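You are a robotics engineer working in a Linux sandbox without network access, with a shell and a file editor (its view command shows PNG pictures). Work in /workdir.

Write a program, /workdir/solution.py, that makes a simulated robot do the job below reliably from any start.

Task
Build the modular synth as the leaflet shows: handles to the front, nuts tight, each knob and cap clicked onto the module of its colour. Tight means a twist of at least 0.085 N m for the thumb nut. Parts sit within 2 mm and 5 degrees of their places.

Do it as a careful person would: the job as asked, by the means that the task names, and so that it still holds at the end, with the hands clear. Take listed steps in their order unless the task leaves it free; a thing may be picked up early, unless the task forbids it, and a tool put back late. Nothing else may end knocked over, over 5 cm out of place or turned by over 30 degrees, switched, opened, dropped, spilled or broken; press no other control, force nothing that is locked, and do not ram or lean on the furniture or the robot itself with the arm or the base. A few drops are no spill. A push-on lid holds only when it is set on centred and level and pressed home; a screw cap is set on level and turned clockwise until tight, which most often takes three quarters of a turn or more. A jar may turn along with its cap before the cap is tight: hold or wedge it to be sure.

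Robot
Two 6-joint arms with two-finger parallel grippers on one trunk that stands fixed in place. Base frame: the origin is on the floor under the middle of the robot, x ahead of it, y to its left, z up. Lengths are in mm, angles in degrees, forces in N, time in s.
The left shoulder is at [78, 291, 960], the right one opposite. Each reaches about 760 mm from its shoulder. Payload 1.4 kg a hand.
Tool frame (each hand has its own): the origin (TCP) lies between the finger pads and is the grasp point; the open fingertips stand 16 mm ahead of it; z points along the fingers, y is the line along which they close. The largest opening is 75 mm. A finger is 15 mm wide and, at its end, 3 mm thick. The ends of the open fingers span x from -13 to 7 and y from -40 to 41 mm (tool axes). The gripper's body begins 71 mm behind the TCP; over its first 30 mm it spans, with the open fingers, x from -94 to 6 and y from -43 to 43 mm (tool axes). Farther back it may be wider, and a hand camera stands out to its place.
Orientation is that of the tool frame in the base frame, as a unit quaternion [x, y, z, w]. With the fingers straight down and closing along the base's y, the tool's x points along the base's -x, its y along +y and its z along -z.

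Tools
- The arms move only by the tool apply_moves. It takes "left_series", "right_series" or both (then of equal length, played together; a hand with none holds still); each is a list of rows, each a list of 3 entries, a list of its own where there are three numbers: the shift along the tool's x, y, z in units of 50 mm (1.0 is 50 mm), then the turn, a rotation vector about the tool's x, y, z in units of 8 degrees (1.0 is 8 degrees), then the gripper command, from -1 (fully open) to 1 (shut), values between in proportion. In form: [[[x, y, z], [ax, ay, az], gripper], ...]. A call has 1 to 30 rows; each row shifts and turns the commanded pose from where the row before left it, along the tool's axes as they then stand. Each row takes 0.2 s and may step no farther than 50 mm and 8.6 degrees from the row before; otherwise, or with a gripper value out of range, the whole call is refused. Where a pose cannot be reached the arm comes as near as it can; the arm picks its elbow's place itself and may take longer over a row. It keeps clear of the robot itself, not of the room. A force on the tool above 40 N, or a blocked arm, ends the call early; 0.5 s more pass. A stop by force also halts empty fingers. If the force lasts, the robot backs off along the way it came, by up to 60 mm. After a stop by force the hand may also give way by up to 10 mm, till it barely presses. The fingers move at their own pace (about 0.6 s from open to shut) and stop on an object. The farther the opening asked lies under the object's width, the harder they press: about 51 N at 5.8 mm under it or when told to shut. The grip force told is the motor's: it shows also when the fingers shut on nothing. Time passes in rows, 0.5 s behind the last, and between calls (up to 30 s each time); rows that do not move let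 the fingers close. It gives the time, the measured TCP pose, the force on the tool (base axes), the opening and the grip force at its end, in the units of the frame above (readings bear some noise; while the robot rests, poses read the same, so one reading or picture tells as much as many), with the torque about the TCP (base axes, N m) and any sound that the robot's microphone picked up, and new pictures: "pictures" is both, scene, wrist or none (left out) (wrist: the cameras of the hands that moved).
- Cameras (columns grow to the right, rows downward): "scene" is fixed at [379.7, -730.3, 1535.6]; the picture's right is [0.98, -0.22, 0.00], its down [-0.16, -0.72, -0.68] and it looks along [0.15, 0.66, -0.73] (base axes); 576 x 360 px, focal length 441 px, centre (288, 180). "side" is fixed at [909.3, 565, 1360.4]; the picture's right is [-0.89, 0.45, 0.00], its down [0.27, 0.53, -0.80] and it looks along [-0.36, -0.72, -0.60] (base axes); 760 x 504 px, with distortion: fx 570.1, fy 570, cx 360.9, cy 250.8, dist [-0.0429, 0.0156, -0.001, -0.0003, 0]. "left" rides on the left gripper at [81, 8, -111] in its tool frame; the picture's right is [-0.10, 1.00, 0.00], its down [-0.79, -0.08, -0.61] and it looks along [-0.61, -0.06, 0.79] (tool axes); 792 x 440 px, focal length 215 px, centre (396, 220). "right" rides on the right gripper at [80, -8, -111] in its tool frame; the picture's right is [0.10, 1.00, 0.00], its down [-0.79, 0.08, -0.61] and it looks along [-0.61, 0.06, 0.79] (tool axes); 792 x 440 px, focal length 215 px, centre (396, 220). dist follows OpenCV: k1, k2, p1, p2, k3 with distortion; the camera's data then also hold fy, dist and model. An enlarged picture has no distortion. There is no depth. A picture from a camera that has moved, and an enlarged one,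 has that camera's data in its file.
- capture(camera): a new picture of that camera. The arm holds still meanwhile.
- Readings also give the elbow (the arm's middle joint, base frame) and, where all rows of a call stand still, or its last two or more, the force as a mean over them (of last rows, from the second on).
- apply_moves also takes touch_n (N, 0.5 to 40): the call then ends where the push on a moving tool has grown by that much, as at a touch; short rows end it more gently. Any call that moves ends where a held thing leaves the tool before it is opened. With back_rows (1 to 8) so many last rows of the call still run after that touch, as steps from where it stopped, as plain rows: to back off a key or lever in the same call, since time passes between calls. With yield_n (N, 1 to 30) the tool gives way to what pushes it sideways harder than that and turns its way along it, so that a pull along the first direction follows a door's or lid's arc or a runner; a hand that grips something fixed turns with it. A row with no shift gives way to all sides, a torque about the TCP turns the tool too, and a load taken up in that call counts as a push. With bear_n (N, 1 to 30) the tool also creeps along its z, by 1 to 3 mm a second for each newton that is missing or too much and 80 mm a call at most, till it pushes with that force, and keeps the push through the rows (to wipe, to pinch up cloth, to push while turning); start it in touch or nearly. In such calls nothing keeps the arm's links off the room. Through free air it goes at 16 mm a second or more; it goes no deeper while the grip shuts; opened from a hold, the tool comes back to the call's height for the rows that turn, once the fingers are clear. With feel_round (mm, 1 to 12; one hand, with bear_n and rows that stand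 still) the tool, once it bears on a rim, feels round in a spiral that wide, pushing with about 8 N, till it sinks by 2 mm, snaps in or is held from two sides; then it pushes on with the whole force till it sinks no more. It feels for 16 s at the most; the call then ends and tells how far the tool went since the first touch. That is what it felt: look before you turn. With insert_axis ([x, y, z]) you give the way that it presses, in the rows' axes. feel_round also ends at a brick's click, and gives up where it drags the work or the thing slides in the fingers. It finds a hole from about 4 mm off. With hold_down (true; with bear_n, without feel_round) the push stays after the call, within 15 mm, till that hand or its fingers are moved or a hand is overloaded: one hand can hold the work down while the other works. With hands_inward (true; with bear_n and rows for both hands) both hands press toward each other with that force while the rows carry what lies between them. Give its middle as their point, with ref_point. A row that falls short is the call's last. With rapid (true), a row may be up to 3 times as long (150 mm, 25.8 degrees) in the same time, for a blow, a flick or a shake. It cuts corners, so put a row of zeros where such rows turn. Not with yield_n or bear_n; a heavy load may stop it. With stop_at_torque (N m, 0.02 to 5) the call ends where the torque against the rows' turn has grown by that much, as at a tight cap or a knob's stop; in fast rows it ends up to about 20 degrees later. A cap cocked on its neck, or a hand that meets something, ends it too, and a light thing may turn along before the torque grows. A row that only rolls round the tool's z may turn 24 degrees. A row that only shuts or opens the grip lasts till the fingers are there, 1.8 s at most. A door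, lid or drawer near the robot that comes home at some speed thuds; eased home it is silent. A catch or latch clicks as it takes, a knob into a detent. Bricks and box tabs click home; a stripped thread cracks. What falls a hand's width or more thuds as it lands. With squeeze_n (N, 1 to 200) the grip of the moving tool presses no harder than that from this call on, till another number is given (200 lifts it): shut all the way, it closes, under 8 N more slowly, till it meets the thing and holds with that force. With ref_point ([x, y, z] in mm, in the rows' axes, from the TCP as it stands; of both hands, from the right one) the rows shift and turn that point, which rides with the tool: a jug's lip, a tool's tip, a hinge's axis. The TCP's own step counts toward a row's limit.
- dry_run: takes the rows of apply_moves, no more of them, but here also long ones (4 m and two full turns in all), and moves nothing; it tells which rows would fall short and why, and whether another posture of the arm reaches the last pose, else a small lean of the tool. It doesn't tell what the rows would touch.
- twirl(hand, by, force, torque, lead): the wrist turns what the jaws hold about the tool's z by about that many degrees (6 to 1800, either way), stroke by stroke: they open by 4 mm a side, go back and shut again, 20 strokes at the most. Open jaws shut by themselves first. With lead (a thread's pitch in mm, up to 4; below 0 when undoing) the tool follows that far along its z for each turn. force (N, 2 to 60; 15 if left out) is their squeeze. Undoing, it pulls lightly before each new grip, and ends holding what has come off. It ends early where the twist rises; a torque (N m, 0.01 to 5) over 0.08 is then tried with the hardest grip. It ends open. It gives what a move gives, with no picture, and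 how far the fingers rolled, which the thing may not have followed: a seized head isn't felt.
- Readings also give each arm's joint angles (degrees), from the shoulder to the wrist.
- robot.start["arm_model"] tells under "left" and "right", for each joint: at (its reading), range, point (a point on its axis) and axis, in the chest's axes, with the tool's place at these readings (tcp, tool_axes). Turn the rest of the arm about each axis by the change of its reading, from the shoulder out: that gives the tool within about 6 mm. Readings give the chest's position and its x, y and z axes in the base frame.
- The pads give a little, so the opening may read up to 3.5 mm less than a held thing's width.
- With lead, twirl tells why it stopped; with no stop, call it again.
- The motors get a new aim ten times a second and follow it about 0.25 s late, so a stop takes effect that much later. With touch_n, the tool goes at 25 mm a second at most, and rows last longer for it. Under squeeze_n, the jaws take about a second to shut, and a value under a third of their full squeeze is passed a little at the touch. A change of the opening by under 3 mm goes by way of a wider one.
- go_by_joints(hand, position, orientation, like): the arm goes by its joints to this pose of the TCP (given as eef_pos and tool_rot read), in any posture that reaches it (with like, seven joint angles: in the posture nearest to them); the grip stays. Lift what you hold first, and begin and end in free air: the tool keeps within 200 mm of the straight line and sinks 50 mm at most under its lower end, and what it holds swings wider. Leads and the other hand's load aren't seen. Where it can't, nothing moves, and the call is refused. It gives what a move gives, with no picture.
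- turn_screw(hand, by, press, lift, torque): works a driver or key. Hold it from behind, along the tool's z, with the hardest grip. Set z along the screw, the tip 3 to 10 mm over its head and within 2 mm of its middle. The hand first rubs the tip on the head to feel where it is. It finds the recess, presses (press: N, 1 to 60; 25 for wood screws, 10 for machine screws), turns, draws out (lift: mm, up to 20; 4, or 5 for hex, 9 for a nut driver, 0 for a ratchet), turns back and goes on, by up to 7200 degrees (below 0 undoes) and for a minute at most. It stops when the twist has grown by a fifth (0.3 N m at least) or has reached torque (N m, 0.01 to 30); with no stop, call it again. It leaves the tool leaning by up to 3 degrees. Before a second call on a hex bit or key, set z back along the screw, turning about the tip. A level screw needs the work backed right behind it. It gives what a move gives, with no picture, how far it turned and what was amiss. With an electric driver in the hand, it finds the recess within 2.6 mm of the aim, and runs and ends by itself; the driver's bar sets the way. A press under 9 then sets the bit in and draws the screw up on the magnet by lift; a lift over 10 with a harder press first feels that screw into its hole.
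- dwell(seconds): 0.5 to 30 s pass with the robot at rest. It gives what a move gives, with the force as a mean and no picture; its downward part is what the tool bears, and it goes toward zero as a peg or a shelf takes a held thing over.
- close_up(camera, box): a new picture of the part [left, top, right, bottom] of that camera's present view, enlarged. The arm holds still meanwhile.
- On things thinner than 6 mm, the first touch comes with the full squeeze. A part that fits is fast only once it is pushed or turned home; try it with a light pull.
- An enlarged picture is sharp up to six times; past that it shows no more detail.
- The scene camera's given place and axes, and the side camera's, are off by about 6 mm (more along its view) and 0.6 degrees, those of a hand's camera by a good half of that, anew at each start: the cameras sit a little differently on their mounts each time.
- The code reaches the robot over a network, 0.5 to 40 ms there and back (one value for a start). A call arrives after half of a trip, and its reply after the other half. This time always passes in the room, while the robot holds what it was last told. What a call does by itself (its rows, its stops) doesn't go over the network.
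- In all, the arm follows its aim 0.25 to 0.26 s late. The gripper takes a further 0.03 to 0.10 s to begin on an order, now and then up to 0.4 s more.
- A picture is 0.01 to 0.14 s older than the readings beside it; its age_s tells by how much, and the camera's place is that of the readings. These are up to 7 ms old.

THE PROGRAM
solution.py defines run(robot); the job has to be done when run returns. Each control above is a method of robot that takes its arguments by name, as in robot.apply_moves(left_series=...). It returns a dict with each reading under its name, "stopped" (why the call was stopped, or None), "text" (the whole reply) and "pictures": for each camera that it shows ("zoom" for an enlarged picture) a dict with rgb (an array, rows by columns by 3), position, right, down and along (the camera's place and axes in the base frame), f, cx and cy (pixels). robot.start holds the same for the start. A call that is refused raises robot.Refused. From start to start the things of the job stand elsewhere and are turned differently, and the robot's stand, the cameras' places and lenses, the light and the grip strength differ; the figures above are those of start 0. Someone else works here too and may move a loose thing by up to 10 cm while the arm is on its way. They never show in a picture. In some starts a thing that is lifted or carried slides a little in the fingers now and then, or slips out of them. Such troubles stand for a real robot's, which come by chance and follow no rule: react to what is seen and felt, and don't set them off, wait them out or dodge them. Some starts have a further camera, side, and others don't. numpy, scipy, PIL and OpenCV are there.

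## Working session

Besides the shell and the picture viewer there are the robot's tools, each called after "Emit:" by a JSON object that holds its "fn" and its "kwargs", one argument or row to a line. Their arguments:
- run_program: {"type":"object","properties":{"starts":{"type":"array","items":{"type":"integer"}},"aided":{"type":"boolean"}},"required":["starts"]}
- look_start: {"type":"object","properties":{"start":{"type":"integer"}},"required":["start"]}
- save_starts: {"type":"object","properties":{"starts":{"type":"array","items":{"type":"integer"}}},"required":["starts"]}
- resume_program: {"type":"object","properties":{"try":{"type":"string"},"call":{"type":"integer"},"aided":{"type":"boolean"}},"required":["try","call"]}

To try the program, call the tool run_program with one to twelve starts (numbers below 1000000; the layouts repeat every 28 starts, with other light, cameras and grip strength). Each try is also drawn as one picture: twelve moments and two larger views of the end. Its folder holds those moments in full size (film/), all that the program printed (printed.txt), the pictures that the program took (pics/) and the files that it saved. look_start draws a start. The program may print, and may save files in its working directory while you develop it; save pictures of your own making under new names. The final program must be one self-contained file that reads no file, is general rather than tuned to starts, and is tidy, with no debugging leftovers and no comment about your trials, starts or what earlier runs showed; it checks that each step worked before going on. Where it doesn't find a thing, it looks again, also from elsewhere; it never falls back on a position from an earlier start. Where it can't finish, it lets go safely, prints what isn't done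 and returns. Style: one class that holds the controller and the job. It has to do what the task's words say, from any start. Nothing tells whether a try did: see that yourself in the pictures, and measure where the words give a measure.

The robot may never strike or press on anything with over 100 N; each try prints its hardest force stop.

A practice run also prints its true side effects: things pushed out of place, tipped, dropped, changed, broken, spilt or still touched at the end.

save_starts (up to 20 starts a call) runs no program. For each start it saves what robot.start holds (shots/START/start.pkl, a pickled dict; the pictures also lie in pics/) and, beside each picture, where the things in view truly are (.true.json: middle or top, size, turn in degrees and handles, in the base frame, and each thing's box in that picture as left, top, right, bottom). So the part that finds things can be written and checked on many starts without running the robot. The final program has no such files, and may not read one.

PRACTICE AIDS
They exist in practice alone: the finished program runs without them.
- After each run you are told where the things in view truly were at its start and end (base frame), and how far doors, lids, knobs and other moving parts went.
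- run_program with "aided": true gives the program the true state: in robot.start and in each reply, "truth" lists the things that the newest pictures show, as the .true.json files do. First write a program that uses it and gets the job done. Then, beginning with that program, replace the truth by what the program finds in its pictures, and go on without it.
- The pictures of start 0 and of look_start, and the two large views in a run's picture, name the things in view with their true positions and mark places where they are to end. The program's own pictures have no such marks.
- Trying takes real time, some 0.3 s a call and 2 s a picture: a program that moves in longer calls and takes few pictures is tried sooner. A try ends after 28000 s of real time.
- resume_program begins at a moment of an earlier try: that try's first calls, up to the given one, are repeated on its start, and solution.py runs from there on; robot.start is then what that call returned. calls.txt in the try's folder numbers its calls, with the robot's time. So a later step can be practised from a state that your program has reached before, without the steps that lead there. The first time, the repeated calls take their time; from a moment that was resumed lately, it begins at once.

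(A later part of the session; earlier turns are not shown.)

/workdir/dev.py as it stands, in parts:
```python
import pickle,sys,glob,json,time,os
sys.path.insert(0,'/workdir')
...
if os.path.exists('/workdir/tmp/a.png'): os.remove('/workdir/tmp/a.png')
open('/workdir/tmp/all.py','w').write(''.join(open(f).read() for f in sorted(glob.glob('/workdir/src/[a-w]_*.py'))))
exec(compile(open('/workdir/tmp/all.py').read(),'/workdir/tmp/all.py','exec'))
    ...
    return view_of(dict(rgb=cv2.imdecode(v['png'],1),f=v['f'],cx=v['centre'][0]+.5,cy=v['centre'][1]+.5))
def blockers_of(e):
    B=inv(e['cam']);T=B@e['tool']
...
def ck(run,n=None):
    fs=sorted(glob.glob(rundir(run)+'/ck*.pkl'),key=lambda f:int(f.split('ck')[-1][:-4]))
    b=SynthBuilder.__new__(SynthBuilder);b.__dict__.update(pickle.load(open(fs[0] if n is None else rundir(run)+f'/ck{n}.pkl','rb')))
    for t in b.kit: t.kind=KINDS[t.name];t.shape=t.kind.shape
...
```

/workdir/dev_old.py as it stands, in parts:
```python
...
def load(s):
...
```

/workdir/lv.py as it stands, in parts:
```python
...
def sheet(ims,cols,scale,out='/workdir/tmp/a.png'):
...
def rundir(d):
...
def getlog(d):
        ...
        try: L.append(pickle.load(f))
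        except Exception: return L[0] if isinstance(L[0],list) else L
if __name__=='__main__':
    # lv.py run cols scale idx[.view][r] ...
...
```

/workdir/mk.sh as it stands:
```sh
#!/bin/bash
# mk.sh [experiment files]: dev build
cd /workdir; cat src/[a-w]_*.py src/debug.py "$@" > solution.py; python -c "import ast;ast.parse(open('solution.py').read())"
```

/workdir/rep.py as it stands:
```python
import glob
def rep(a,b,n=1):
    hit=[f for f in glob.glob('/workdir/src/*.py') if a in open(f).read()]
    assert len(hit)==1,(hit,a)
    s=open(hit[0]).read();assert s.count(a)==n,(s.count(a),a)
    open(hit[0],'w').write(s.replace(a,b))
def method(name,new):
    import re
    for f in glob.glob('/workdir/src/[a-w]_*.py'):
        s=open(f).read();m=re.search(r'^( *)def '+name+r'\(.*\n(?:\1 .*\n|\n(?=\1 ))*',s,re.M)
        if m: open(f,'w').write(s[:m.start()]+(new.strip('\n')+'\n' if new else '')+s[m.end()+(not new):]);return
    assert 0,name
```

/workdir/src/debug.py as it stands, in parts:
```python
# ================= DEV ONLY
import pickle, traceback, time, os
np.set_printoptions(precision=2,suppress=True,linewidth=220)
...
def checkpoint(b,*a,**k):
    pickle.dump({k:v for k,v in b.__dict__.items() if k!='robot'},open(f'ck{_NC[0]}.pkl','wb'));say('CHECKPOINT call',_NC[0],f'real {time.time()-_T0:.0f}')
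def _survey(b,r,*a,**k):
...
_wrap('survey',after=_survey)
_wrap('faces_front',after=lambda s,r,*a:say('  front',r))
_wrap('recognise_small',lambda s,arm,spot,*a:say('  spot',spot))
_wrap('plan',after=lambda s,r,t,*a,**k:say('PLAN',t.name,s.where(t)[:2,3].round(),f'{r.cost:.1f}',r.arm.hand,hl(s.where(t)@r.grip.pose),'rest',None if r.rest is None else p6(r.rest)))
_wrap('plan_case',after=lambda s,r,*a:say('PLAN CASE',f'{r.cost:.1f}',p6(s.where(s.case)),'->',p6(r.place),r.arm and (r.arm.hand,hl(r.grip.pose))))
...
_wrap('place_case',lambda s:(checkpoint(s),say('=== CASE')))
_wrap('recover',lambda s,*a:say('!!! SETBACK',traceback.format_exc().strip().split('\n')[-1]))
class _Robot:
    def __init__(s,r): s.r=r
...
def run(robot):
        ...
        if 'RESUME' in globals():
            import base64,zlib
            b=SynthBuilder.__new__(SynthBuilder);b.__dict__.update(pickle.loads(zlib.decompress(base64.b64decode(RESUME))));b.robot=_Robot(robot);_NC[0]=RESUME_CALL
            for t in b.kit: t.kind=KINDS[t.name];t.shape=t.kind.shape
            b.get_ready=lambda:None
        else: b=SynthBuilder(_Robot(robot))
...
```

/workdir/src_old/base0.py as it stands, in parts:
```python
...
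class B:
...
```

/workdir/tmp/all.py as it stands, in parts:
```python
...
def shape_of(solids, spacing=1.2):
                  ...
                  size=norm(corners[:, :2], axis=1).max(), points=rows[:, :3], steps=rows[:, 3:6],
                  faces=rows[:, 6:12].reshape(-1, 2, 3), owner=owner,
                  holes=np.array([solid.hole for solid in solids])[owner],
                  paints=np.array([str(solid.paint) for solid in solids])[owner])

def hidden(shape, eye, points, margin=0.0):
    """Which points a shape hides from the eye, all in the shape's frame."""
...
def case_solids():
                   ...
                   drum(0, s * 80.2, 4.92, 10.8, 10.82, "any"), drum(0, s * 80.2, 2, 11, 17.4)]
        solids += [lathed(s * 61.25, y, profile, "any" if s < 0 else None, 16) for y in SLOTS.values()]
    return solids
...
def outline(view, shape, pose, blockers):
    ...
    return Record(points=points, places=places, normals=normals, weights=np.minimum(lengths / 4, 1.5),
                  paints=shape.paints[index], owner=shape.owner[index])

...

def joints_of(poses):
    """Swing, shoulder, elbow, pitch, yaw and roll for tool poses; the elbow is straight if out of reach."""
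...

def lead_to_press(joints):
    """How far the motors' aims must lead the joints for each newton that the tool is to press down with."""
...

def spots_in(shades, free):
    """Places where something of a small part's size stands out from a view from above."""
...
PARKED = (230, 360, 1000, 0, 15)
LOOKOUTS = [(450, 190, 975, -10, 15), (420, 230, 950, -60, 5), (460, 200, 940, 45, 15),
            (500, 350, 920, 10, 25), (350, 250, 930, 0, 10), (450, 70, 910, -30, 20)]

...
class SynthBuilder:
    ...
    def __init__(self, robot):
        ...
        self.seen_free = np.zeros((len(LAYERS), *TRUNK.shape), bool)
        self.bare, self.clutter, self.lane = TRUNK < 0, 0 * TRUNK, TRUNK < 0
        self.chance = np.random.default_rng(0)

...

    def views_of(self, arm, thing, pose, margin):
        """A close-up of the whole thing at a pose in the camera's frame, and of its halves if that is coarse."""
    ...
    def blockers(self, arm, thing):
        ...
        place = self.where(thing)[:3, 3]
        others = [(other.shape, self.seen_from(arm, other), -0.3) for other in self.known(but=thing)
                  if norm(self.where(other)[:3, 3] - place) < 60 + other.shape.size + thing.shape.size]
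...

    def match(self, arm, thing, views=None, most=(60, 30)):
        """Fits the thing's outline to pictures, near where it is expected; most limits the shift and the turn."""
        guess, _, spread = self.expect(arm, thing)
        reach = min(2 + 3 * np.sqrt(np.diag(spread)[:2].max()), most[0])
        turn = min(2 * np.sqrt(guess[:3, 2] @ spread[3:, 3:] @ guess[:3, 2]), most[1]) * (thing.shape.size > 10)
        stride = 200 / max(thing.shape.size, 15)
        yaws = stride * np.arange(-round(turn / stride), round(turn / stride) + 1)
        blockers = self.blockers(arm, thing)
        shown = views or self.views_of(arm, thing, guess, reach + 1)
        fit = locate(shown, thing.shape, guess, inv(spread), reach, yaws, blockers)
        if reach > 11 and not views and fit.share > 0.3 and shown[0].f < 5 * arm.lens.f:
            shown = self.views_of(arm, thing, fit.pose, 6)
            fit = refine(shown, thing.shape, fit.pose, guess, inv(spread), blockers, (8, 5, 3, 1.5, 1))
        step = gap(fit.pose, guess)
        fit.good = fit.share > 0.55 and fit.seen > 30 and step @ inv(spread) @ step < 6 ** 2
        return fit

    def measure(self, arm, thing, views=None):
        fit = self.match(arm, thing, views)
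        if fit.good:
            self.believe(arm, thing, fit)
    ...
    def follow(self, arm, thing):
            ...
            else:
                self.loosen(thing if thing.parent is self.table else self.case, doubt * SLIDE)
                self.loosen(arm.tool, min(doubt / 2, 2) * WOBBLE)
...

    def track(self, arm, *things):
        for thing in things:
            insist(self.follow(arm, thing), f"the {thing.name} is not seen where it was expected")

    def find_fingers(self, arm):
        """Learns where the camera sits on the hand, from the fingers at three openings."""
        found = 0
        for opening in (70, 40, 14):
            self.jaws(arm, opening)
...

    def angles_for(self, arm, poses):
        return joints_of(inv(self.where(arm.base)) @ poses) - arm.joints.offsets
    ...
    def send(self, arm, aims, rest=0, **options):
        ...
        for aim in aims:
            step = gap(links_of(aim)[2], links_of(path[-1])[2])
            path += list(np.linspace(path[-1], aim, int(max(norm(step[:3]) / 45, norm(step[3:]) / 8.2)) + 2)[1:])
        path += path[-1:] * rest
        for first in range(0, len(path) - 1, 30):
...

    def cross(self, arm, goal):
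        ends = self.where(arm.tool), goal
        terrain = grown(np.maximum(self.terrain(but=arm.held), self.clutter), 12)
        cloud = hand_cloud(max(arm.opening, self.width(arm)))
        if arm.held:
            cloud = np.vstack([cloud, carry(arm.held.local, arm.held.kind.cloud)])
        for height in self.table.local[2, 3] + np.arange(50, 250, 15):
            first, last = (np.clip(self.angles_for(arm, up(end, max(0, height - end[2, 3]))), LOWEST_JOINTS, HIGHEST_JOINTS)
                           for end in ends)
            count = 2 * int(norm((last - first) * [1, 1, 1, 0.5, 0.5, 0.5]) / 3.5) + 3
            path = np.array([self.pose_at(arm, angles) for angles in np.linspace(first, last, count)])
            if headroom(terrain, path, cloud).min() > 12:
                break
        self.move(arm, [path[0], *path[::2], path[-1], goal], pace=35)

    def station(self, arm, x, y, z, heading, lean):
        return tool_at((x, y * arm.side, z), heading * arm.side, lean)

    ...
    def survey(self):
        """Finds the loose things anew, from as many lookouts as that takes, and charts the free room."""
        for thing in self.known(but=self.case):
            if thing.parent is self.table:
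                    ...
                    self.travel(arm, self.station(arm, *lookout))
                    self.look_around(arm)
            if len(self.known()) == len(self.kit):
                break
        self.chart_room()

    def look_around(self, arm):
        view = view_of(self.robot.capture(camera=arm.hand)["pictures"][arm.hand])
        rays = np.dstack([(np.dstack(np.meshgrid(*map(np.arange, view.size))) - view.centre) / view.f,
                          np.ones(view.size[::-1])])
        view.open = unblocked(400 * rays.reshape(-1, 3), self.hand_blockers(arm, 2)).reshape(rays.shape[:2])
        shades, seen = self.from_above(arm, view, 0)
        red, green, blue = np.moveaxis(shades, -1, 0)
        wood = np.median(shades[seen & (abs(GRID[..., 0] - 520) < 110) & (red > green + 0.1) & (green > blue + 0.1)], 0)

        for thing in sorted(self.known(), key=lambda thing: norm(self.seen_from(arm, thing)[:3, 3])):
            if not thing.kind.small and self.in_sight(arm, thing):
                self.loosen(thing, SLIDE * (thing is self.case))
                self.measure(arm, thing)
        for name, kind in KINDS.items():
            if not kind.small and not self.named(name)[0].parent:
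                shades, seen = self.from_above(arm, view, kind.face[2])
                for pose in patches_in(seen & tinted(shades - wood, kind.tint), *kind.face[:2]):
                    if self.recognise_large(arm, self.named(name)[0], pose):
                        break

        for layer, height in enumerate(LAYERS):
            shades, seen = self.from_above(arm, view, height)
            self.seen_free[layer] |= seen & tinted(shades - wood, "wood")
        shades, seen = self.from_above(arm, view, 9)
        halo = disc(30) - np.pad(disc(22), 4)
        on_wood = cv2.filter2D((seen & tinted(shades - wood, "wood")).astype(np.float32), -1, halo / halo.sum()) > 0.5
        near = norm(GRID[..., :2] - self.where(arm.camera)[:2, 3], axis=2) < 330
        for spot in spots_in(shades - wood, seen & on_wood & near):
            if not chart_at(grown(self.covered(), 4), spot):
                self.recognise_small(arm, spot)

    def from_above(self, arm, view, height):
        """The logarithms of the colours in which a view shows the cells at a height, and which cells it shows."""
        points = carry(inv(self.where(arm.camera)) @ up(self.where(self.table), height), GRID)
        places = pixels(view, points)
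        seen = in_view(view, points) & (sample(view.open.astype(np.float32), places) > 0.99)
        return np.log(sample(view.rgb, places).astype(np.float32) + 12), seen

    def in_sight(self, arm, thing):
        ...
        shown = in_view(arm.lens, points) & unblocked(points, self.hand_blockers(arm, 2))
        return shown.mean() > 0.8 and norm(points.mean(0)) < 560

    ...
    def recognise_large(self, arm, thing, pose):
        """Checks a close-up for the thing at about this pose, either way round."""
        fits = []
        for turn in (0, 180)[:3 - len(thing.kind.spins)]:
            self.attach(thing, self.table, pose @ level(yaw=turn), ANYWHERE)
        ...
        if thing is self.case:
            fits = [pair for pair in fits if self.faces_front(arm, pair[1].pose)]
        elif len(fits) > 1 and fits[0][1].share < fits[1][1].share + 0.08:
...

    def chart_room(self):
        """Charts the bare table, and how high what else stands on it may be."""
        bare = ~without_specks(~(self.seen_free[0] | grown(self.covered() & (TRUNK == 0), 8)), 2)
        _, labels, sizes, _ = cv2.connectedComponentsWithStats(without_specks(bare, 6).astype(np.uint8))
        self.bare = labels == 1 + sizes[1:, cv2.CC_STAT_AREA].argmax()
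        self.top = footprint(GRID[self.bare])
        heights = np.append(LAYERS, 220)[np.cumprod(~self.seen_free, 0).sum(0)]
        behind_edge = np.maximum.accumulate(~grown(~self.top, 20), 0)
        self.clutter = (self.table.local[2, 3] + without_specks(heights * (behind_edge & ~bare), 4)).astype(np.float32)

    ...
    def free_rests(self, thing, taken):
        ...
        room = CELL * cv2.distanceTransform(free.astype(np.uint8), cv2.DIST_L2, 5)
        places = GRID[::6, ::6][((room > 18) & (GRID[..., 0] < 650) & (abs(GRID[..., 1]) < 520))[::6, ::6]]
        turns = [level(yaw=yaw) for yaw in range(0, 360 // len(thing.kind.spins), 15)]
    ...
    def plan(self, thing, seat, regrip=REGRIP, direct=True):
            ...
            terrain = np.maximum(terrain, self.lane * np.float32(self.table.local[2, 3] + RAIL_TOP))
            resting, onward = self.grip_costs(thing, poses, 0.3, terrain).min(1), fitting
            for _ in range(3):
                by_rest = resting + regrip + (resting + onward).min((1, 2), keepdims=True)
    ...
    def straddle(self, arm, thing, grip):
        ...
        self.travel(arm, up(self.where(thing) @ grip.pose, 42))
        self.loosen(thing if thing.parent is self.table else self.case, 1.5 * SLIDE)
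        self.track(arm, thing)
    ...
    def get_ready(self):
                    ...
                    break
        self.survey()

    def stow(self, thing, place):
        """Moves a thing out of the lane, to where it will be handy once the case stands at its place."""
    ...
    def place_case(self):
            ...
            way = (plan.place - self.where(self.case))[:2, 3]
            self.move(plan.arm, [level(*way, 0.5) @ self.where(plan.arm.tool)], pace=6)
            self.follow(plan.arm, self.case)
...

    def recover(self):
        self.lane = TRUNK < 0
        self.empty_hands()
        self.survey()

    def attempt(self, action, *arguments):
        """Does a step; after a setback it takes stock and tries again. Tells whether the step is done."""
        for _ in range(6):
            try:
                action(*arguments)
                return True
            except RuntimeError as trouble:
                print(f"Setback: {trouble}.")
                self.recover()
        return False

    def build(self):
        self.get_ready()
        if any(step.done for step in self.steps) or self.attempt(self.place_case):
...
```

```bash
cd /workdir && cat > tmp/e.py <<'E'
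from rep import *
# 1 elbow
method('joints_of','''
def joints_of(poses, straightest=FOREARM_KINK):
    """Swing, shoulder, elbow, pitch, yaw and roll for tool poses; the tool falls short where the elbow is straightest."""
    wrist = poses[..., :3, 3] + poses[..., :3, :3] @ WRIST
    swing = np.arctan2(wrist[..., 1], wrist[..., 0])
    rest = Rotation.from_rotvec(-swing[..., None] * UP).as_matrix() @ poses[..., :3, :3] @ FINGERS_DOWN
    pitch = np.arctan2(rest[..., 0, 2], rest[..., 2, 2])
    yaw = -np.arcsin(np.clip(rest[..., 1, 2], -1, 1))
    roll = np.arctan2(rest[..., 1, 0], rest[..., 1, 1])
    out = np.hypot(wrist[..., 0], wrist[..., 1]) - SHOULDER + WRIST_LINK * np.sin(pitch)
    high = wrist[..., 2] + WRIST_LINK * np.cos(pitch)
    bend = np.arccos(np.clip((out ** 2 + high ** 2 - UPPER_ARM ** 2 - FOREARM ** 2) / (2 * UPPER_ARM * FOREARM), -1, 1))
    bend = np.maximum(bend, np.radians(straightest - FOREARM_KINK))
    shoulder = np.arctan2(out, high) - np.arctan2(FOREARM * np.sin(bend), UPPER_ARM + FOREARM * np.cos(bend))
    elbow = bend + np.radians(FOREARM_KINK)
    return np.degrees(np.stack([swing, shoulder, elbow, np.pi + pitch - shoulder - elbow, yaw, roll], -1))
''')
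rep('''def lead_to_press(joints):''','''def rows_for(start, end):
    """In how many rows the joints may go from start to end; a nearly straight arm sags if it's bent fast."""
    step = gap(links_of(end)[2], links_of(start)[2])
    stretch = np.ptp(1 / np.sin(np.radians(np.maximum([start[2], end[2]], 20) - FOREARM_KINK) / 2))
    return int(max(norm(step[:3]) / 45, norm(step[3:]) / 8.2, stretch / 0.25)) + 1


def lead_to_press(joints):''')
rep('''            step = gap(links_of(aim)[2], links_of(path[-1])[2])
            path += list(np.linspace(path[-1], aim, int(max(norm(step[:3]) / 45, norm(step[3:]) / 8.2)) + 2)[1:])
''','''            path += list(np.linspace(path[-1], aim, rows_for(path[-1], aim) + 1)[1:])
''')
method('angles_for','''
    def angles_for(self, arm, poses, straightest=LOWEST_JOINTS[2]):
        return joints_of(inv(self.where(arm.base)) @ poses, straightest + arm.joints.offsets[2]) - arm.joints.offsets
''')
method('cross','''
    def cross(self, arm, goal):
        ends = np.array([self.where(arm.tool), goal])
        straightest = np.minimum(self.angles_for(arm, ends)[:, 2], 50)
        terrain = grown(np.maximum(self.terrain(but=arm.held), self.clutter), 12)
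        cloud = hand_cloud(max(arm.opening, self.width(arm)))
        if arm.held:
            cloud = np.vstack([cloud, carry(arm.held.local, arm.held.kind.cloud)])
        for height in self.table.local[2, 3] + np.arange(50, 250, 15):
            ends[:, 2, 3] = np.maximum(ends[:, 2, 3], height)
            first, last = np.clip(self.angles_for(arm, ends, straightest), LOWEST_JOINTS, HIGHEST_JOINTS)
            count = 2 * int(norm((last - first) * [1, 1, 1, 0.5, 0.5, 0.5]) / 4.5) + 3
            path = np.array([self.pose_at(arm, angles) for angles in np.linspace(first, last, count)])
            if headroom(terrain, path, cloud).min() > 12:
                break
        self.move(arm, [*path[::2], goal], pace=38)
''')
# 4 joined shapes
rep('''def hidden(shape, eye''','''def joined(parts):
    """One shape made of several, each given with its pose."""
    whole = Record(bodies=[(planes @ inv(pose), carry(pose, [middle])[0], radius)
                           for shape, pose in parts for planes, middle, radius in shape.bodies])
    whole.points, whole.steps, whole.faces, whole.holes, whole.paints = map(np.concatenate, zip(*(
        (carry(pose, shape.points), shape.steps @ pose[:3, :3].T, shape.faces @ pose[:3, :3].T, shape.holes, shape.paints)
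        for shape, pose in parts)))
    return whole


def hidden(shape, eye''')
rep('''faces=rows[:, 6:12].reshape(-1, 2, 3), owner=owner,
                  holes=''','''faces=rows[:, 6:12].reshape(-1, 2, 3), holes=''')
rep('paints=shape.paints[index], owner=shape.owner[index])','paints=shape.paints[index])')
rep('''profile, "any" if s < 0 else None, 16)''','''profile, "any", 16)''')
method('views_of','''
    def views_of(self, arm, shape, pose, blockers, margin):
        """A close-up of the whole of a shape at a pose in the camera's frame, and of its halves if that is coarse."""
        points = outline(arm.lens, shape, pose, blockers).points
        if len(points) < 8:
            points = shape.points
        views = [self.close_up(arm, carry(pose, points), margin)]
        if views[0].f < 2.5 * arm.lens.f and margin < 12:
            length = points[:, np.ptp(points, axis=0).argmax()]
            half = length > (length.min() + length.max()) / 2
            views += [self.close_up(arm, carry(pose, part), 3) for part in (points[half], points[~half])]
        return views
''')
method('blockers','''
    def blockers(self, arm, things):
        """What may hide parts of some things from an arm's camera."""
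        place = self.where(things[0])[:3, 3]
        others = [(other.shape, self.seen_from(arm, other), 2.5 if other is arm.held else -0.3) for other in self.known(*things)
                  if norm(self.where(other)[:3, 3] - place) < 60 + other.shape.size + things[0].shape.size]
        return others if things[0] is arm.tool else self.hand_blockers(arm, 0.8) + others
''')
method('match','''
    def match(self, arm, thing, views=None, most=(60, 30)):
        """Fits the outline of a thing and the large parts on it, near where it is expected; most limits shift and turn."""
        guess, _, spread = self.expect(arm, thing)
        reach = min(2 + 3 * np.sqrt(np.diag(spread)[:2].max()), most[0])
        turn = min(2 * np.sqrt(guess[:3, 2] @ spread[3:, 3:] @ guess[:3, 2]), most[1]) * (thing.shape.size > 10)
        stride = 200 / max(thing.shape.size, 15)
        yaws = stride * np.arange(-round(turn / stride), round(turn / stride) + 1)
        parts = [part for part in self.mounted(thing) if not part.kind.small]
        shape = joined([(thing.shape, np.eye(4)), *((part.shape, part.local) for part in parts)])
        blockers = self.blockers(arm, [thing, *parts])
        shown = views or self.views_of(arm, shape, guess, blockers, reach + 1)
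        fit = locate(shown, shape, guess, inv(spread), reach, yaws, blockers)
        if reach > 11 and not views and fit.share > 0.3 and shown[0].f < 5 * arm.lens.f:
            shown = self.views_of(arm, shape, fit.pose, blockers, 6)
            fit = refine(shown, shape, fit.pose, guess, inv(spread), blockers, (8, 5, 3, 1.5, 1))
        step = gap(fit.pose, guess)
        fit.good = fit.share > 0.55 and fit.seen > 30 and step @ inv(spread) @ step < 5 ** 2
        return fit
''')
method('known','''
    def placed(self, node):
        return node is self.table or node.name == "tool" or bool(node.parent and self.placed(node.parent))

    def known(self, *but):
        return [thing for thing in self.kit if self.placed(thing) and all(thing is not other for other in but)]

    def mounted(self, host):
        return [step.part for step in self.steps if step.part and step.host is host]
''')
rep('self.known(but=self.case)','self.known(self.case)',1) if 0 else None
import glob
for f in glob.glob('/workdir/src/[a-w]_*.py'):
    s=open(f).read();open(f,'w').write(s.replace('self.known(but=','self.known('))
# 5 survey
rep('''LOOKOUTS = [(450, 190, 975, -10, 15), (420, 230, 950, -60, 5), (460, 200, 940, 45, 15),
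            (500, 350, 920, 10, 25), (350, 250, 930, 0, 10), (450, 70, 910, -30, 20)]''',
'''LOOKOUTS = [(360, 220, 950, 0, 2), (500, 200, 960, 0, 25), (460, 60, 920, -10, 22),
            (510, 360, 920, 10, 25), (330, 110, 900, -10, 10), (350, 380, 900, 10, 10)]''')
rep('''        self.bare, self.clutter, self.lane = TRUNK < 0, 0 * TRUNK, TRUNK < 0
''','''        self.wood_votes, self.clutter = 0 * TRUNK, 0 * TRUNK
        self.top = self.bare = self.lane = TRUNK < 0
        self.best_look_at_wall = 0.0
''')
method('survey','''
    def survey(self, least=0, near=None):
        """Looks from one lookout after another till all things are found, and charts the free room."""
        tour = [(arm, self.station(arm, *lookout)) for first in range(0, len(LOOKOUTS), 2)
                for arm in self.arms[::-1 if first % 4 == 0 else 1] for lookout in LOOKOUTS[first:first + 2]]
        if near is not None:
            tour.sort(key=lambda stop: norm(stop[1][:3, 3] - near))
        for count, (arm, station) in enumerate(tour):
            if count >= least and len(self.known()) == len(self.kit) and self.best_look_at_wall:
                break
            arm.opening = 3
            self.travel(arm, station)
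            self.look_around(arm)
        self.chart_room()
''')
method('look_around','''
    def look_around(self, arm):
        view = view_of(self.robot.capture(camera=arm.hand)["pictures"][arm.hand])
        rays = np.dstack([(np.dstack(np.meshgrid(*map(np.arange, view.size))) - view.centre) / view.f,
                          np.ones(view.size[::-1])])
        view.open = unblocked(400 * rays.reshape(-1, 3), self.hand_blockers(arm, 2)).reshape(rays.shape[:2])
        view.wood = 0.0
        shades, seen = self.from_above(arm, view, 0)
        red, green, blue = np.moveaxis(shades, -1, 0)
        view.wood = np.median(shades[seen & (abs(GRID[..., 0] - 520) < 110) & (red > green + 0.1) & (green > blue + 0.1)], 0)

        for thing in sorted(self.known(), key=lambda thing: norm(self.seen_from(arm, thing)[:3, 3])):
            if thing.parent is self.table and not thing.kind.small and self.in_sight(arm, thing):
                self.loosen(thing, SLIDE * (thing is self.case))
                self.measure(arm, thing)
        for thing in self.kit[::-1]:
            if not thing.kind.small and not thing.parent:
                any(self.recognise_large(arm, thing, pose) for pose in self.likely_poses(arm, view, thing))
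        if self.case.parent and not self.mounted(self.case):
            self.read_lettering(arm)

        for layer, height in enumerate(LAYERS):
            shades, seen = self.from_above(arm, view, height)
            self.seen_free[layer] |= seen & tinted(shades, "wood")
            if not height:
                self.wood_votes += seen * np.where(tinted(shades, "wood"), 1, -1)
        shades, seen = self.from_above(arm, view, 9)
        halo = disc(30) - np.pad(disc(22), 4)
        on_wood = cv2.filter2D((seen & tinted(shades, "wood")).astype(np.float32), -1, halo / halo.sum()) > 0.5
        near = norm(GRID[..., :2] - self.where(arm.camera)[:2, 3], axis=2) < 330
        covered = grown(self.covered(), 4)
        for spot in spots_in(shades, seen & on_wood & near & ~covered):
            self.recognise_small(arm, spot)
''')
rep('''        """The logarithms of the colours in which a view shows the cells at a height, and which cells it shows."""''',
    '''        """The shades in which a view shows the cells at a height, and which cells it shows."""''')
rep('''.astype(np.float32) + 12), seen''','''.astype(np.float32) + 12) - view.wood, seen''')
rep('''shown.mean() > 0.8 and''','''shown.mean() > 0.7 and''')
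method('recognise_large','''
    def likely_poses(self, arm, view, thing):
        """Where patches of colour suggest that a thing stands, by its own face or those of the large parts on it."""
        for marker, local in [(part, part.local) for part in self.mounted(thing)[:3][::-1]] + [(thing, np.eye(4))]:
            shades, seen = self.from_above(arm, view, local[2, 3] + marker.kind.face[2])
            for pose in patches_in(np.where(seen, tinted(shades, marker.kind.tint), 0.4), *marker.kind.face[:2]):
                turn = 180 * (abs(wrap(yaw_of(pose) - yaw_of(thing.local @ local))) > 90)
                yield pose @ level(yaw=turn) @ inv(level(*local[:2, 3], 0, yaw_of(local)))

    def recognise_large(self, arm, thing, pose):
        """Checks a close-up for the thing at about this pose, and for a module either way round."""
        fits = []
        for turn in (0, 180) if "module" in thing.name else (0,):
            self.attach(thing, self.table, pose @ level(yaw=turn), ANYWHERE)
            if self.in_sight(arm, thing):
                fits.append((thing.local, self.match(arm, thing, most=(thing.shape.size / 5, 4))))
        fits.sort(key=lambda pair: -pair[1].share)
        shares = [fit.share * fit.good for _, fit in fits] + [0, 0]
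        if shares[0] > max(0.7, shares[1] + 0.08):
            self.attach(thing, self.table, fits[0][0], ANYWHERE)
            self.believe(arm, thing, fits[0][1])
        else:
            thing.parent, thing.local = None, before
        return thing.parent
''')
rep('''        fits = []
        for turn in (0, 180) if''','''        fits, before = [], thing.local
        for turn in (0, 180) if''')
method('faces_front','''
    def read_lettering(self, arm):
        """Turns the case's frame round if need be: of its two long walls only the front one bears lettering."""
        for turn in (0, 180):
            wall = self.seen_from(arm, self.case) @ level(yaw=turn)
            points = carry(wall, LETTERING)
            sharpness = arm.lens.f * wall[:3, 0] @ points[0] / norm(points[0]) ** 2
            shown = in_view(arm.lens, points) & unblocked(points, self.blockers(arm, [self.case]))
            if sharpness > max(0.12, self.best_look_at_wall) and shown.all():
                self.best_look_at_wall = sharpness
                view = self.close_up(arm, points, 4)
                dark, bright = np.percentile(sample(view.smooth, pixels(view, points)[None]).mean(-1), [15, 90])
                if (bright + 12 > 1.5 * (dark + 12)) != (turn == 0):
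                    self.attach(self.case, self.table, self.case.local @ level(yaw=180), [2, 2, 0.2, 0.1, 0.1, 1])
                    self.measure(arm, self.case)
                return
''')
method('chart_room','''
    def chart_room(self):
        """Charts the table's top, its bare part, and how high what else stands on it may be."""
        self.top = behind_edge(np.sign(self.wood_votes))
        self.seen_free[0] |= grown(self.covered(), 8)
        self.bare = self.top & ~without_specks(~self.seen_free[0], 2)
        heights = np.append(LAYERS, 220)[np.cumprod(~self.seen_free, 0).sum(0)] * ~self.bare * ~grown(~self.top, 6)
        self.clutter = (self.table.local[2, 3] + without_specks(heights, 4)).astype(np.float32)
''')
rep('''def spots_in(shades''','''def behind_edge(woodiness):
    """The cells behind the table's front edge: the line that has the most wood behind it and the least in front."""
    lines = []
    for slope in np.arange(-0.25, 0.25, 0.01):
        depth = GRID[..., 0] - slope * GRID[..., 1]
        sums = np.histogram(depth, 150, (180, 480), weights=woodiness)[0].cumsum()
        scores = sums[16:] - 2 * sums[8:-8] + sums[:-16]
        lines.append((scores.max(), slope, 198 + 2 * scores.argmax()))
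    _, slope, edge = max(lines)
    return GRID[..., 0] - slope * GRID[..., 1] > edge


def spots_in(shades''')
rep('''        self.survey()

    def stow''','''        self.survey(least=4)

    def stow''')
# 7 rests
rep('''(abs(GRID[..., 1]) < 520)''','''(abs(GRID[..., 1]) < 420)''')
rep('''            resting, onward = self.grip_costs(thing, poses, 0.3, terrain).min(1), fitting
''','''            detours = sum(norm((poses - end)[:, :2, 3], axis=1) for end in (self.where(thing), seat)) / 1000
            resting, onward = self.grip_costs(thing, poses, 0.3, terrain).min(1) + detours[:, None, None], fitting
''')
rep('''            self.move(plan.arm, [level(*way, 0.5)''','''            way *= 1 + 20 / norm(way)  # the wrist gives way by so much
            self.move(plan.arm, [level(*way, 0.5)''')
# 8 recovery
method('track','''
    def track(self, arm, *things):
        for thing in things:
            if not self.follow(arm, thing):
                if thing.parent is not arm.tool:
                    self.footing(thing).parent = None
                raise RuntimeError(f"the {thing.name} is not seen where it was expected")
''')
rep('''                self.loosen(thing if thing.parent is self.table else self.case, doubt * SLIDE)''','''                self.loosen(self.footing(thing), doubt * SLIDE)''')
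rep('''self.loosen(thing if thing.parent is self.table else self.case, 1.5 * SLIDE)''','''self.loosen(self.footing(thing), 1.5 * SLIDE)''')
rep('''    def mounted(self, host):''','''    def footing(self, thing):
        return thing if thing.parent is self.table else self.case

    def mounted(self, host):''')
method('recover','''
    def recover(self):
        self.lane = TRUNK < 0
        busy = min(self.arms, key=lambda arm: arm.parked)
        place = self.where(busy.tool)[:3, 3]
        self.empty_hands()
        self.survey(least=1, near=place)
''')
method('attempt','''
    def attempt(self, action, *arguments):
        """Does a step; after a setback it takes stock and tries again. Tells whether the step is done."""
        for count in range(7):
            try:
                if count:
                    self.recover()
                action(*arguments)
                return True
            except (RuntimeError, self.robot.Refused) as trouble:
                print(f"Setback: {trouble}.")
        return False
''')
method('build','''
    def withdraw(self):
        self.empty_hands()
        for arm in self.arms:
            self.park(arm)

    def build(self):
        if self.attempt(self.get_ready) and self.attempt(self.place_case):
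            all(step.done or self.attempt(self.mount, step) for step in self.steps)
        self.attempt(self.withdraw)
        left = [step.name for step in self.steps if not step.done]
        print("Not done: " + ", ".join(left) if left else "The synth is built.")
''')
# debug
rep('''_wrap('faces_front',after=lambda s,r,*a:say('  front',r))''','''_wrap('read_lettering',after=lambda s,r,*a:say('  front',round(s.best_look_at_wall,2),round(yaw_of(s.case.local))))''')
rep('''_wrap('recognise_small',lambda s,arm,spot,*a:say('  spot',spot))\n''','')
rep('''_wrap('recover',lambda s,*a:say('!!! SETBACK',traceback.format_exc().strip().split('\\n')[-1]))''','''class _Abort(Exception): pass
_SB=[0];MAX_SETBACKS=4;MAX_REAL=2700;_print=print
def print(*a,**k):
    _print(*a,**k)
    if 'file' not in k and str(a[0]).startswith('Setback'):
        say('!!! SETBACK call',_NC[0],*a,[f.name for f in traceback.extract_tb(sys.exc_info()[2]) if f.name!='g']);_SB[0]+=1
        if _SB[0]>MAX_SETBACKS or time.time()-_T0>MAX_REAL: raise _Abort()''')
rep('import pickle, traceback, time, os','import pickle, traceback, time, os, sys')
rep('''    except Exception:
        say(traceback''','''    except _Abort: say('ABORT')
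    except Exception:
        say(traceback''')
rep("b.get_ready=lambda:None","SynthBuilder.get_ready=lambda s:None\n            if any(s.done for s in b.steps) or RESUME_PLACED: SynthBuilder.place_case=lambda s:None")
rep('''    pickle.dump({k:v for k,v in b.__dict__.items() if k!='robot'},open(f'ck{_NC[0]}.pkl','wb'));''','''    for arm in b.arms: arm.lens.rgb=arm.lens.smooth=None;arm.tool.shape=None
    for t in b.kit: t.kind=t.shape=None
    open(f'ck{_NC[0]}.pkl','wb').write(zlib.compress(pickle.dumps({k:v for k,v in b.__dict__.items() if k!='robot'}),1))
    for t in b.kit: t.kind=KINDS[t.name];t.shape=t.kind.shape
    ''')
rep('import pickle, traceback, time, os, sys','import pickle, traceback, time, os, sys, zlib, base64')
rep("            import base64,zlib\n","")
s=open('/workdir/dev.py').read()
s=s.replace("pickle.load(open(fs[0] if n is None else rundir(run)+f'/ck{n}.pkl','rb'))","pickle.loads(zlib.decompress(open(fs[0] if n is None else rundir(run)+f'/ck{n}.pkl','rb').read()))").replace("import pickle,","import zlib,pickle,")
open('/workdir/dev.py','w').write(s)
E
python tmp/e.py 2>&1 | tail -5 || true
cat > res.py <<'E'
import sys,base64
from lv import rundir
# res.py RUN CALL [placed] -> tmp/res.py
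open('/workdir/tmp/res.py','w').write(f"\nRESUME={base64.b64encode(open(rundir(sys.argv[1])+f'/ck{sys.argv[2]}.pkl','rb').read())!r}\nRESUME_CALL={sys.argv[2]}\nRESUME_PLACED={len(sys.argv)>3}\n")
E
grep -n "known(" src/*.py | cut -c1-150
```

```text
src/debug.py:29:        others=[(o.name,self.where(o)) for o in self.known(thing)],table=self.table.local[2,3])
src/debug.py:62:    chart(b);say('SURVEY',[(t.name,*b.where(t)[:2,3].round().astype(int).tolist(),round(yaw_of(b.where(t)))) for t in b.known() if t.p
src/g_core.py:88:    def known(self, *but):
src/g_core.py:177:        others = [(other.shape, self.seen_from(arm, other), 2.5 if other is arm.held else -0.3) for other in self.known(*things)
src/h_survey.py:10:            if count >= least and len(self.known()) == len(self.kit) and self.best_look_at_wall:
src/h_survey.py:27:        for thing in sorted(self.known(), key=lambda thing: norm(self.seen_from(arm, thing)[:3, 3])):
src/i_plan.py:6:        for thing in self.known(but):
src/i_plan.py:84:        return [thing for thing in self.known(self.case) if thing.parent is self.table
```

```bash
cd /workdir && cat > tmp/y1.py <<'E'
def experiment(b):
    b.get_ready();checkpoint(b)
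    b.plan_case()
E
./mk.sh tmp/y1.py
```

```text
(no output)
```

Emit:
{"fn": "run_program", "kwargs": {
  "starts": [30,39,28]
}}

```text
start 30: the program ran to its end; ended at 125 s after 158 calls; force stops 0; side effects: none; picture: runs/021_start30/film.png
truly, at the start (base frame, mm): synth case middle [475.0, 42.0, 770.0], turned -97.0 degrees; power board middle [326.0, 52.0, 747.0], turned -106.0 degrees; oscillator module middle [535.0, 327.0, 763.0], turned -89.0 degrees; filter module middle [510.0, -260.0, 763.0], turned -86.0 degrees; envelope module middle [501.0, 237.0, 763.0], turned 85.0 degrees; mixer module middle [537.0, -162.0, 763.0], turned -66.0 degrees; thumb nut middle [336.0, -140.0, 747.0], turned 125.0 degrees; thumb nut middle [339.0, 339.0, 747.0], turned 122.0 degrees; thumb nut middle [334.0, 178.0, 747.0], turned 95.0 degrees; thumb nut middle [280.0, 204.0, 747.0], turned 122.0 degrees; knob middle [382.0, -177.0, 748.0], turned -108.0 degrees; knob middle [433.0, -161.0, 748.0], turned -62.0 degrees; knob middle [334.0, -90.0, 748.0], turned -74.0 degrees; knob middle [340.0, 216.0, 748.0], turned 128.0 degrees; knob middle [403.0, 214.0, 748.0], turned -110.0 degrees; knob middle [406.0, -119.0, 748.0], turned -69.0 degrees
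truly, at the end (base frame, mm): synth case middle [475.0, 42.0, 770.0], turned -97.0 degrees; power board middle [326.0, 52.0, 747.0], turned -106.0 degrees; oscillator module middle [535.0, 327.0, 763.0], turned -89.0 degrees; filter module middle [510.0, -260.0, 763.0], turned -86.0 degrees; envelope module middle [501.0, 237.0, 763.0], turned 85.0 degrees; mixer module middle [537.0, -162.0, 763.0], turned -66.0 degrees; thumb nut middle [336.0, -140.0, 747.0], turned 125.0 degrees; thumb nut middle [339.0, 339.0, 747.0], turned 122.0 degrees; thumb nut middle [334.0, 178.0, 747.0], turned 95.0 degrees; thumb nut middle [280.0, 204.0, 747.0], turned 122.0 degrees; knob middle [382.0, -177.0, 748.0], turned -108.0 degrees; knob middle [433.0, -161.0, 748.0], turned -62.0 degrees; knob middle [334.0, -90.0, 748.0], turned -74.0 degrees; knob middle [340.0, 216.0, 748.0], turned 128.0 degrees; knob middle [403.0, 214.0, 748.0], turned -110.0 degrees; knob middle [406.0, -119.0, 748.0], turned -69.0 degrees

start 39: the program ran to its end; ended at 70 s after 140 calls; force stops 0; side effects: none; picture: runs/021_start39/film.png
truly, at the start (base frame, mm): synth case middle [486.0, 12.0, 770.0], turned 173.0 degrees; power board middle [318.0, 28.0, 747.0], turned -88.0 degrees; oscillator module middle [576.0, 341.0, 763.0], turned -97.0 degrees; filter module middle [541.0, -243.0, 763.0], turned -104.0 degrees; envelope module middle [622.0, 228.0, 763.0], turned -72.0 degrees; mixer module middle [484.0, -126.0, 763.0], turned -85.0 degrees; thumb nut middle [425.0, -235.0, 747.0], turned 170.0 degrees; thumb nut middle [428.0, 171.0, 747.0], turned 148.0 degrees; thumb nut middle [298.0, 188.0, 747.0], turned 73.0 degrees; thumb nut middle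 [505.0, 187.0, 747.0], turned 122.0 degrees; knob middle [332.0, -108.0, 748.0], turned -43.0 degrees; knob middle [381.0, -219.0, 748.0], turned -95.0 degrees; knob middle [341.0, -166.0, 748.0], turned -60.0 degrees; knob middle [355.0, 260.0, 748.0], turned -69.0 degrees; knob middle [447.0, 258.0, 748.0], turned -91.0 degrees; knob middle [388.0, -149.0, 748.0], turned -71.0 degrees
truly, at the end (base frame, mm): synth case middle [486.0, 12.0, 770.0], turned 173.0 degrees; power board middle [318.0, 28.0, 747.0], turned -88.0 degrees; oscillator module middle [576.0, 341.0, 763.0], turned -97.0 degrees; filter module middle [541.0, -243.0, 763.0], turned -104.0 degrees; envelope module middle [622.0, 228.0, 763.0], turned -72.0 degrees; mixer module middle [484.0, -126.0, 763.0], turned -85.0 degrees; thumb nut middle [425.0, -235.0, 747.0], turned 170.0 degrees; thumb nut middle [428.0, 171.0, 747.0], turned 148.0 degrees; thumb nut middle [298.0, 188.0, 747.0], turned 73.0 degrees; thumb nut middle [505.0, 187.0, 747.0], turned 122.0 degrees; knob middle [332.0, -108.0, 748.0], turned -43.0 degrees; knob middle [381.0, -219.0, 748.0], turned -95.0 degrees; knob middle [341.0, -166.0, 748.0], turned -60.0 degrees; knob middle [355.0, 260.0, 748.0], turned -69.0 degrees; knob middle [447.0, 258.0, 748.0], turned -91.0 degrees; knob middle [388.0, -149.0, 748.0], turned -71.0 degrees

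start 28: the program ran to its end; ended at 59 s after 89 calls; force stops 0; side effects: none; picture: runs/021_start28/film.png
truly, at the start (base frame, mm): synth case middle [627.0, -70.0, 770.0], turned -96.0 degrees; power board middle [467.0, -40.0, 747.0], turned 113.0 degrees; oscillator module middle [572.0, 205.0, 763.0], turned -91.0 degrees; filter module middle [642.0, -333.0, 763.0], turned -86.0 degrees; envelope module middle [633.0, 130.0, 763.0], turned -85.0 degrees; mixer module middle [653.0, -254.0, 763.0], turned -94.0 degrees; thumb nut middle [535.0, -284.0, 747.0], turned -139.0 degrees; thumb nut middle [505.0, 266.0, 747.0], turned -160.0 degrees; thumb nut middle [414.0, 101.0, 747.0], turned -101.0 degrees; thumb nut middle [485.0, 151.0, 747.0], turned 93.0 degrees; knob middle [417.0, -201.0, 748.0], turned -65.0 degrees; knob middle [608.0, -403.0, 748.0], turned -103.0 degrees; knob middle [460.0, -307.0, 748.0], turned -117.0 degrees; knob middle [434.0, 179.0, 748.0], turned -80.0 degrees; knob middle [491.0, 110.0, 748.0], turned -62.0 degrees; knob middle [499.0, -284.0, 748.0], turned -94.0 degrees
truly, at the end (base frame, mm): synth case middle [627.0, -70.0, 770.0], turned -96.0 degrees; power board middle [467.0, -40.0, 747.0], turned 113.0 degrees; oscillator module middle [572.0, 205.0, 763.0], turned -91.0 degrees; filter module middle [642.0, -333.0, 763.0], turned -86.0 degrees; envelope module middle [633.0, 130.0, 763.0], turned -85.0 degrees; mixer module middle [653.0, -254.0, 763.0], turned -94.0 degrees; thumb nut middle [535.0, -284.0, 747.0], turned -139.0 degrees; thumb nut middle [505.0, 266.0, 747.0], turned -160.0 degrees; thumb nut middle [414.0, 101.0, 747.0], turned -101.0 degrees; thumb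 nut middle [485.0, 151.0, 747.0], turned 93.0 degrees; knob middle [417.0, -201.0, 748.0], turned -65.0 degrees; knob middle [608.0, -403.0, 748.0], turned -103.0 degrees; knob middle [460.0, -307.0, 748.0], turned -117.0 degrees; knob middle [434.0, 179.0, 748.0], turned -80.0 degrees; knob middle [491.0, 110.0, 748.0], turned -62.0 degrees; knob middle [499.0, -284.0, 748.0], turned -94.0 degrees
```

```bash
cd /workdir; for s in 30 39 28; do echo == $s; grep -v "knob\|nut\|cap\|tool" runs/021_start$s/o.txt | grep -v "module" | cut -c1-130;  grep SURVEY runs/021_start$s/o.txt | sed 's/.*MISSING/MISSING/'; done; grep "module\|wide" runs/021_start30/o.txt | head -40 | cut -c1-110; python - <<'E'
exec(open('dev.py').read())
sheet([cv2.imdecode(getlog(f'021_start{s}')[-1]['views'][0]['png'],1) for s in (30,39,28)],2,.9)
E
```

```text
== 30
24   #6 wide right
24   #13 r board  sh 0.96 n 948 sur 1.0 d [ 0.6 -0.6  0.9  0.4 -0.2  1.5]
38   #43 wide right
58   #82 wide left
58   #83 l board  sh 0.97 n 1060 sur 1.4 d [-12.6   8.   -5.9   1.8   2.4  -1.7]
66   #98 wide left
71   #102 wide left
77   #107 wide left
89   #110 wide right
95   #115 wide right
101   #118 wide right
101   #119 r board  sh 0.96 n 794 sur 1.1 d [ 0.3  0.6  1.2  0.3  0.2 -0.1]
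108   #123 wide right
118   #126 wide left
118   #127 l board  sh 0.98 n 980 sur 1.4 d [-0.6 -1.6  1.1 -0.1  0.4  0.1]
124   #132 wide left
124   #134 chart
124 CHECKPOINT call 158 real 228
124 PLAN CASE 1695.0 [0. 0. 0. 0. 0. 0.] -> [0. 0. 0. 0. 0. 0.] None
124 END calls 158 real 229
MISSING ['case'] z 736.5
== 39
24   #6 wide right
24   #9 r board  sh 0.94 n 1010 sur 1.0 d [ 0.3  0.4 -1.2  0.1  0.  -1.2]
24   #10 r case  sh 0.86 n 834 sur 1.9 d [21.9  1.1 -1.4  0.1  0.3  0.1]
24   #11 r case  sh 0.96 n 850 sur 0.9 d [ 0.2  0.3 -0.5  0.1  0.1  0. ]
24   front 0.28 -94
38   #37 wide right
38   front 0.28 -95
57   #79 wide left
57   #80 l board  sh 0.68 n 520 sur 2.8 d [ 49.7   7.2 -12.2  -0.6  -3.2  -1.6]
57   #81 l case BAD sh 0.93 n 869 sur 11.2 d [ 0.8 -3.  -2.4  2.9  0.8  0.3]
57   front 0.28 -95
67   #113 wide left
67   front 0.28 -95
67   #120 chart
67 CHECKPOINT call 140 real 165
67 PLAN CASE 11.0 [453.2  24.3 736.3  -0.    0.1 -94.8] -> [453.2  24.3 736.3  -0.    0.1 -94.8] None
67 END calls 140 real 168
MISSING [] z 736.4
== 28
22   #6 wide right
22   #11 r board  sh 0.98 n 822 sur 2.4 d [-1.1 -2.3  3.1 -0.1  0.8  1.3]
35   #36 wide right
35   #37 r board  sh 0.98 n 989 sur 1.0 d [ 0.2  3.7  1.6  0.2  0.3 -0.1]
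35   #44 r case  sh 0.95 n 1125 sur 1.6 d [ 0.6  5.7 -0.3 -0.2  0.  -1.4]
35   front 0.27 -6
52   #60 wide left
52   #61 l board  sh 0.91 n 795 sur 2.2 d [-13.2 -26.7  15.2  -2.   -1.3   0.9]
52   #62 l case  sh 0.91 n 1124 sur 1.6 d [ 0.   0.4  1.2  0.4 -0.5  0.3]
52   front 0.29 -6
58   #71 wide left
58   #73 l board  sh 0.91 n 780 sur 1.3 d [ 0.5  0.  -0.5 -0.2  0.1 -0.1]
58   #75 l case  sh 0.90 n 1123 sur 1.0 d [-0.6 -0.3 -0.4  0.1  0.  -0.1]
58   front 0.29 -6
58   #76 chart
58 CHECKPOINT call 89 real 121
58 PLAN CASE 24.4 [636.7 -57.3 734.6  -0.1   0.   -6.2] -> [462.  -20.  734.6  -0.1   0.   -6.2] ('right', '[ -33. -109.   53.] h-
58 END calls 89 real 125
MISSING [] z 734.7
24   #6 wide right
24   #7 r white module BAD sh 0.23 n 122 sur 1.6 d [ -1.3 -11.7   1.4   3.5   1.9   3.2]
24   #8 r white module BAD sh 0.22 n 117 sur 1.5 d [-12.9   0.5  10.7   1.8   3.4   1.2]
24   #9 r white module BAD sh 0.24 n 126 sur 2.3 d [ 3.8  0.3 -6.4  4.9  3.4  4.9]
24   #10 r white module BAD sh 0.24 n 128 sur 1.7 d [-21.  -20.3  16.2   3.3   2.6   3. ]
24   #11 r blue module  sh 0.92 n 337 sur 0.8 d [ 1.5 -0.3 -3.4 -1.1  1.9  1.2]
24   #12 r blue module  sh 0.74 n 218 sur 0.4 d [ 1.6  0.4 -1.8 -0.4  1.1  1.4]
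38   #43 wide right
38   #44 r blue module  sh 0.95 n 429 sur 1.7 d [ 0.8 -8.   0.9 -0.7 -0.4 -0.2]
38   #45 r white module  sh 0.93 n 550 sur 1.1 d [-1.2 -0.6  1.  -0.  -0.  -1.1]
38   #46 r white module  sh 0.62 n 345 sur 1.1 d [-1.2 -0.7  0.9 -0.1 -0.  -1. ]
38   #47 r yellow module BAD sh 0.48 n 197 sur 0.3 d [-2.9  3.2  0.4  0.1  0.  -4.2]
38   #48 r yellow module BAD sh 0.38 n 181 sur 0.6 d [-6.6  4.7 -0.3  0.2  0.1 -4.1]
38   #49 r yellow module BAD sh 0.37 n 178 sur 0.3 d [-9.1  2.4  0.2  0.1 -0.  -4.3]
38   #50 r yellow module BAD sh 0.39 n 194 sur 0.3 d [-10.9   2.4   0.3   0.1   0.   -4.2]
38   #51 r red module BAD sh 0.27 n 93 sur 1.1 d [ 5.   2.6 -1.  -0.2  0.1 -3. ]
38   #52 r red module BAD sh 0.29 n 99 sur 0.6 d [-25.5  -4.    0.4   0.1  -0.1  -3.1]
38   #53 r red module BAD sh 0.22 n 84 sur 0.3 d [-4.1  3.1 -0.   0.1  0.   6.5]
38   #54 r red module BAD sh 0.25 n 86 sur 0.3 d [-2.8  3.2  0.1  0.1 -0.1  6.5]
58   #82 wide left
58   #84 l white module  sh 0.92 n 633 sur 2.7 d [-0.7  1.9  0.4  1.   0.3  0.3]
58   #85 l yellow module  sh 0.56 n 201 sur 1.9 d [ 3.5 -4.1  2.2  0.2 -0.1 -4.4]
58   #86 l yellow module  sh 0.91 n 252 sur 1.7 d [ 3.6 -4.1  2.   0.3 -0.  -4.4]
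58   #87 l red module  sh 0.92 n 412 sur 0.6 d [ 1.7  0.2 -0.3 -0.1 -0.1  1.5]
58   #88 l red module  sh 0.64 n 250 sur 0.9 d [ 1.8  0.3 -0.5 -0.2 -0.1  1.5]
66   #98 wide left
66   #99 l yellow module  sh 0.93 n 380 sur 1.0 d [ 0.6 -1.8  0.9 -0.1 -0.1 -0.1]
66   #100 l red module  sh 0.89 n 394 sur 1.4 d [ 0.9  0.1 -0.9 -0.3 -0.2 -0. ]
66   #101 l white module  sh 0.95 n 802 sur 1.8 d [-0.9  0.6 -0.4  0.7  0.3 -0.1]
71   #102 wide left
71   #103 l yellow module  sh 0.93 n 392 sur 1.8 d [ 2.3  1.3  0.7 -0.3 -0.4  0.1]
71   #104 l red module  sh 0.83 n 405 sur 2.4 d [-1.1 -0.4 -0.  -0.3 -0.   0.2]
71   #105 l white module  sh 0.83 n 684 sur 2.3 d [-0.1  0.1  1.8  0.6  0.3  0.2]
71   #106 l blue module  sh 0.87 n 528 sur 1.9 d [-0.8  0.3  0.3 -0.3  0.   0. ]
77   #107 wide left
77   #108 l red module  sh 0.91 n 425 sur 1.6 d [-0.8 -2.   0.5  0.2  0.  -0.3]
77   #109 l yellow module  sh 0.92 n 400 sur 2.8 d [ 0.8 -0.4 -2.1  0.6 -0.3  0. ]
89   #110 wide right
89   #111 r white module  sh 0.93 n 574 sur 1.8 d [ 1.6 -1.4  0.7  0.4 -0.4 -0.1]
89   #112 r blue module  sh 0.88 n 415 sur 2.1 d [ 0.5 -0.7 -1.   0.7 -0.1  0.1]
```

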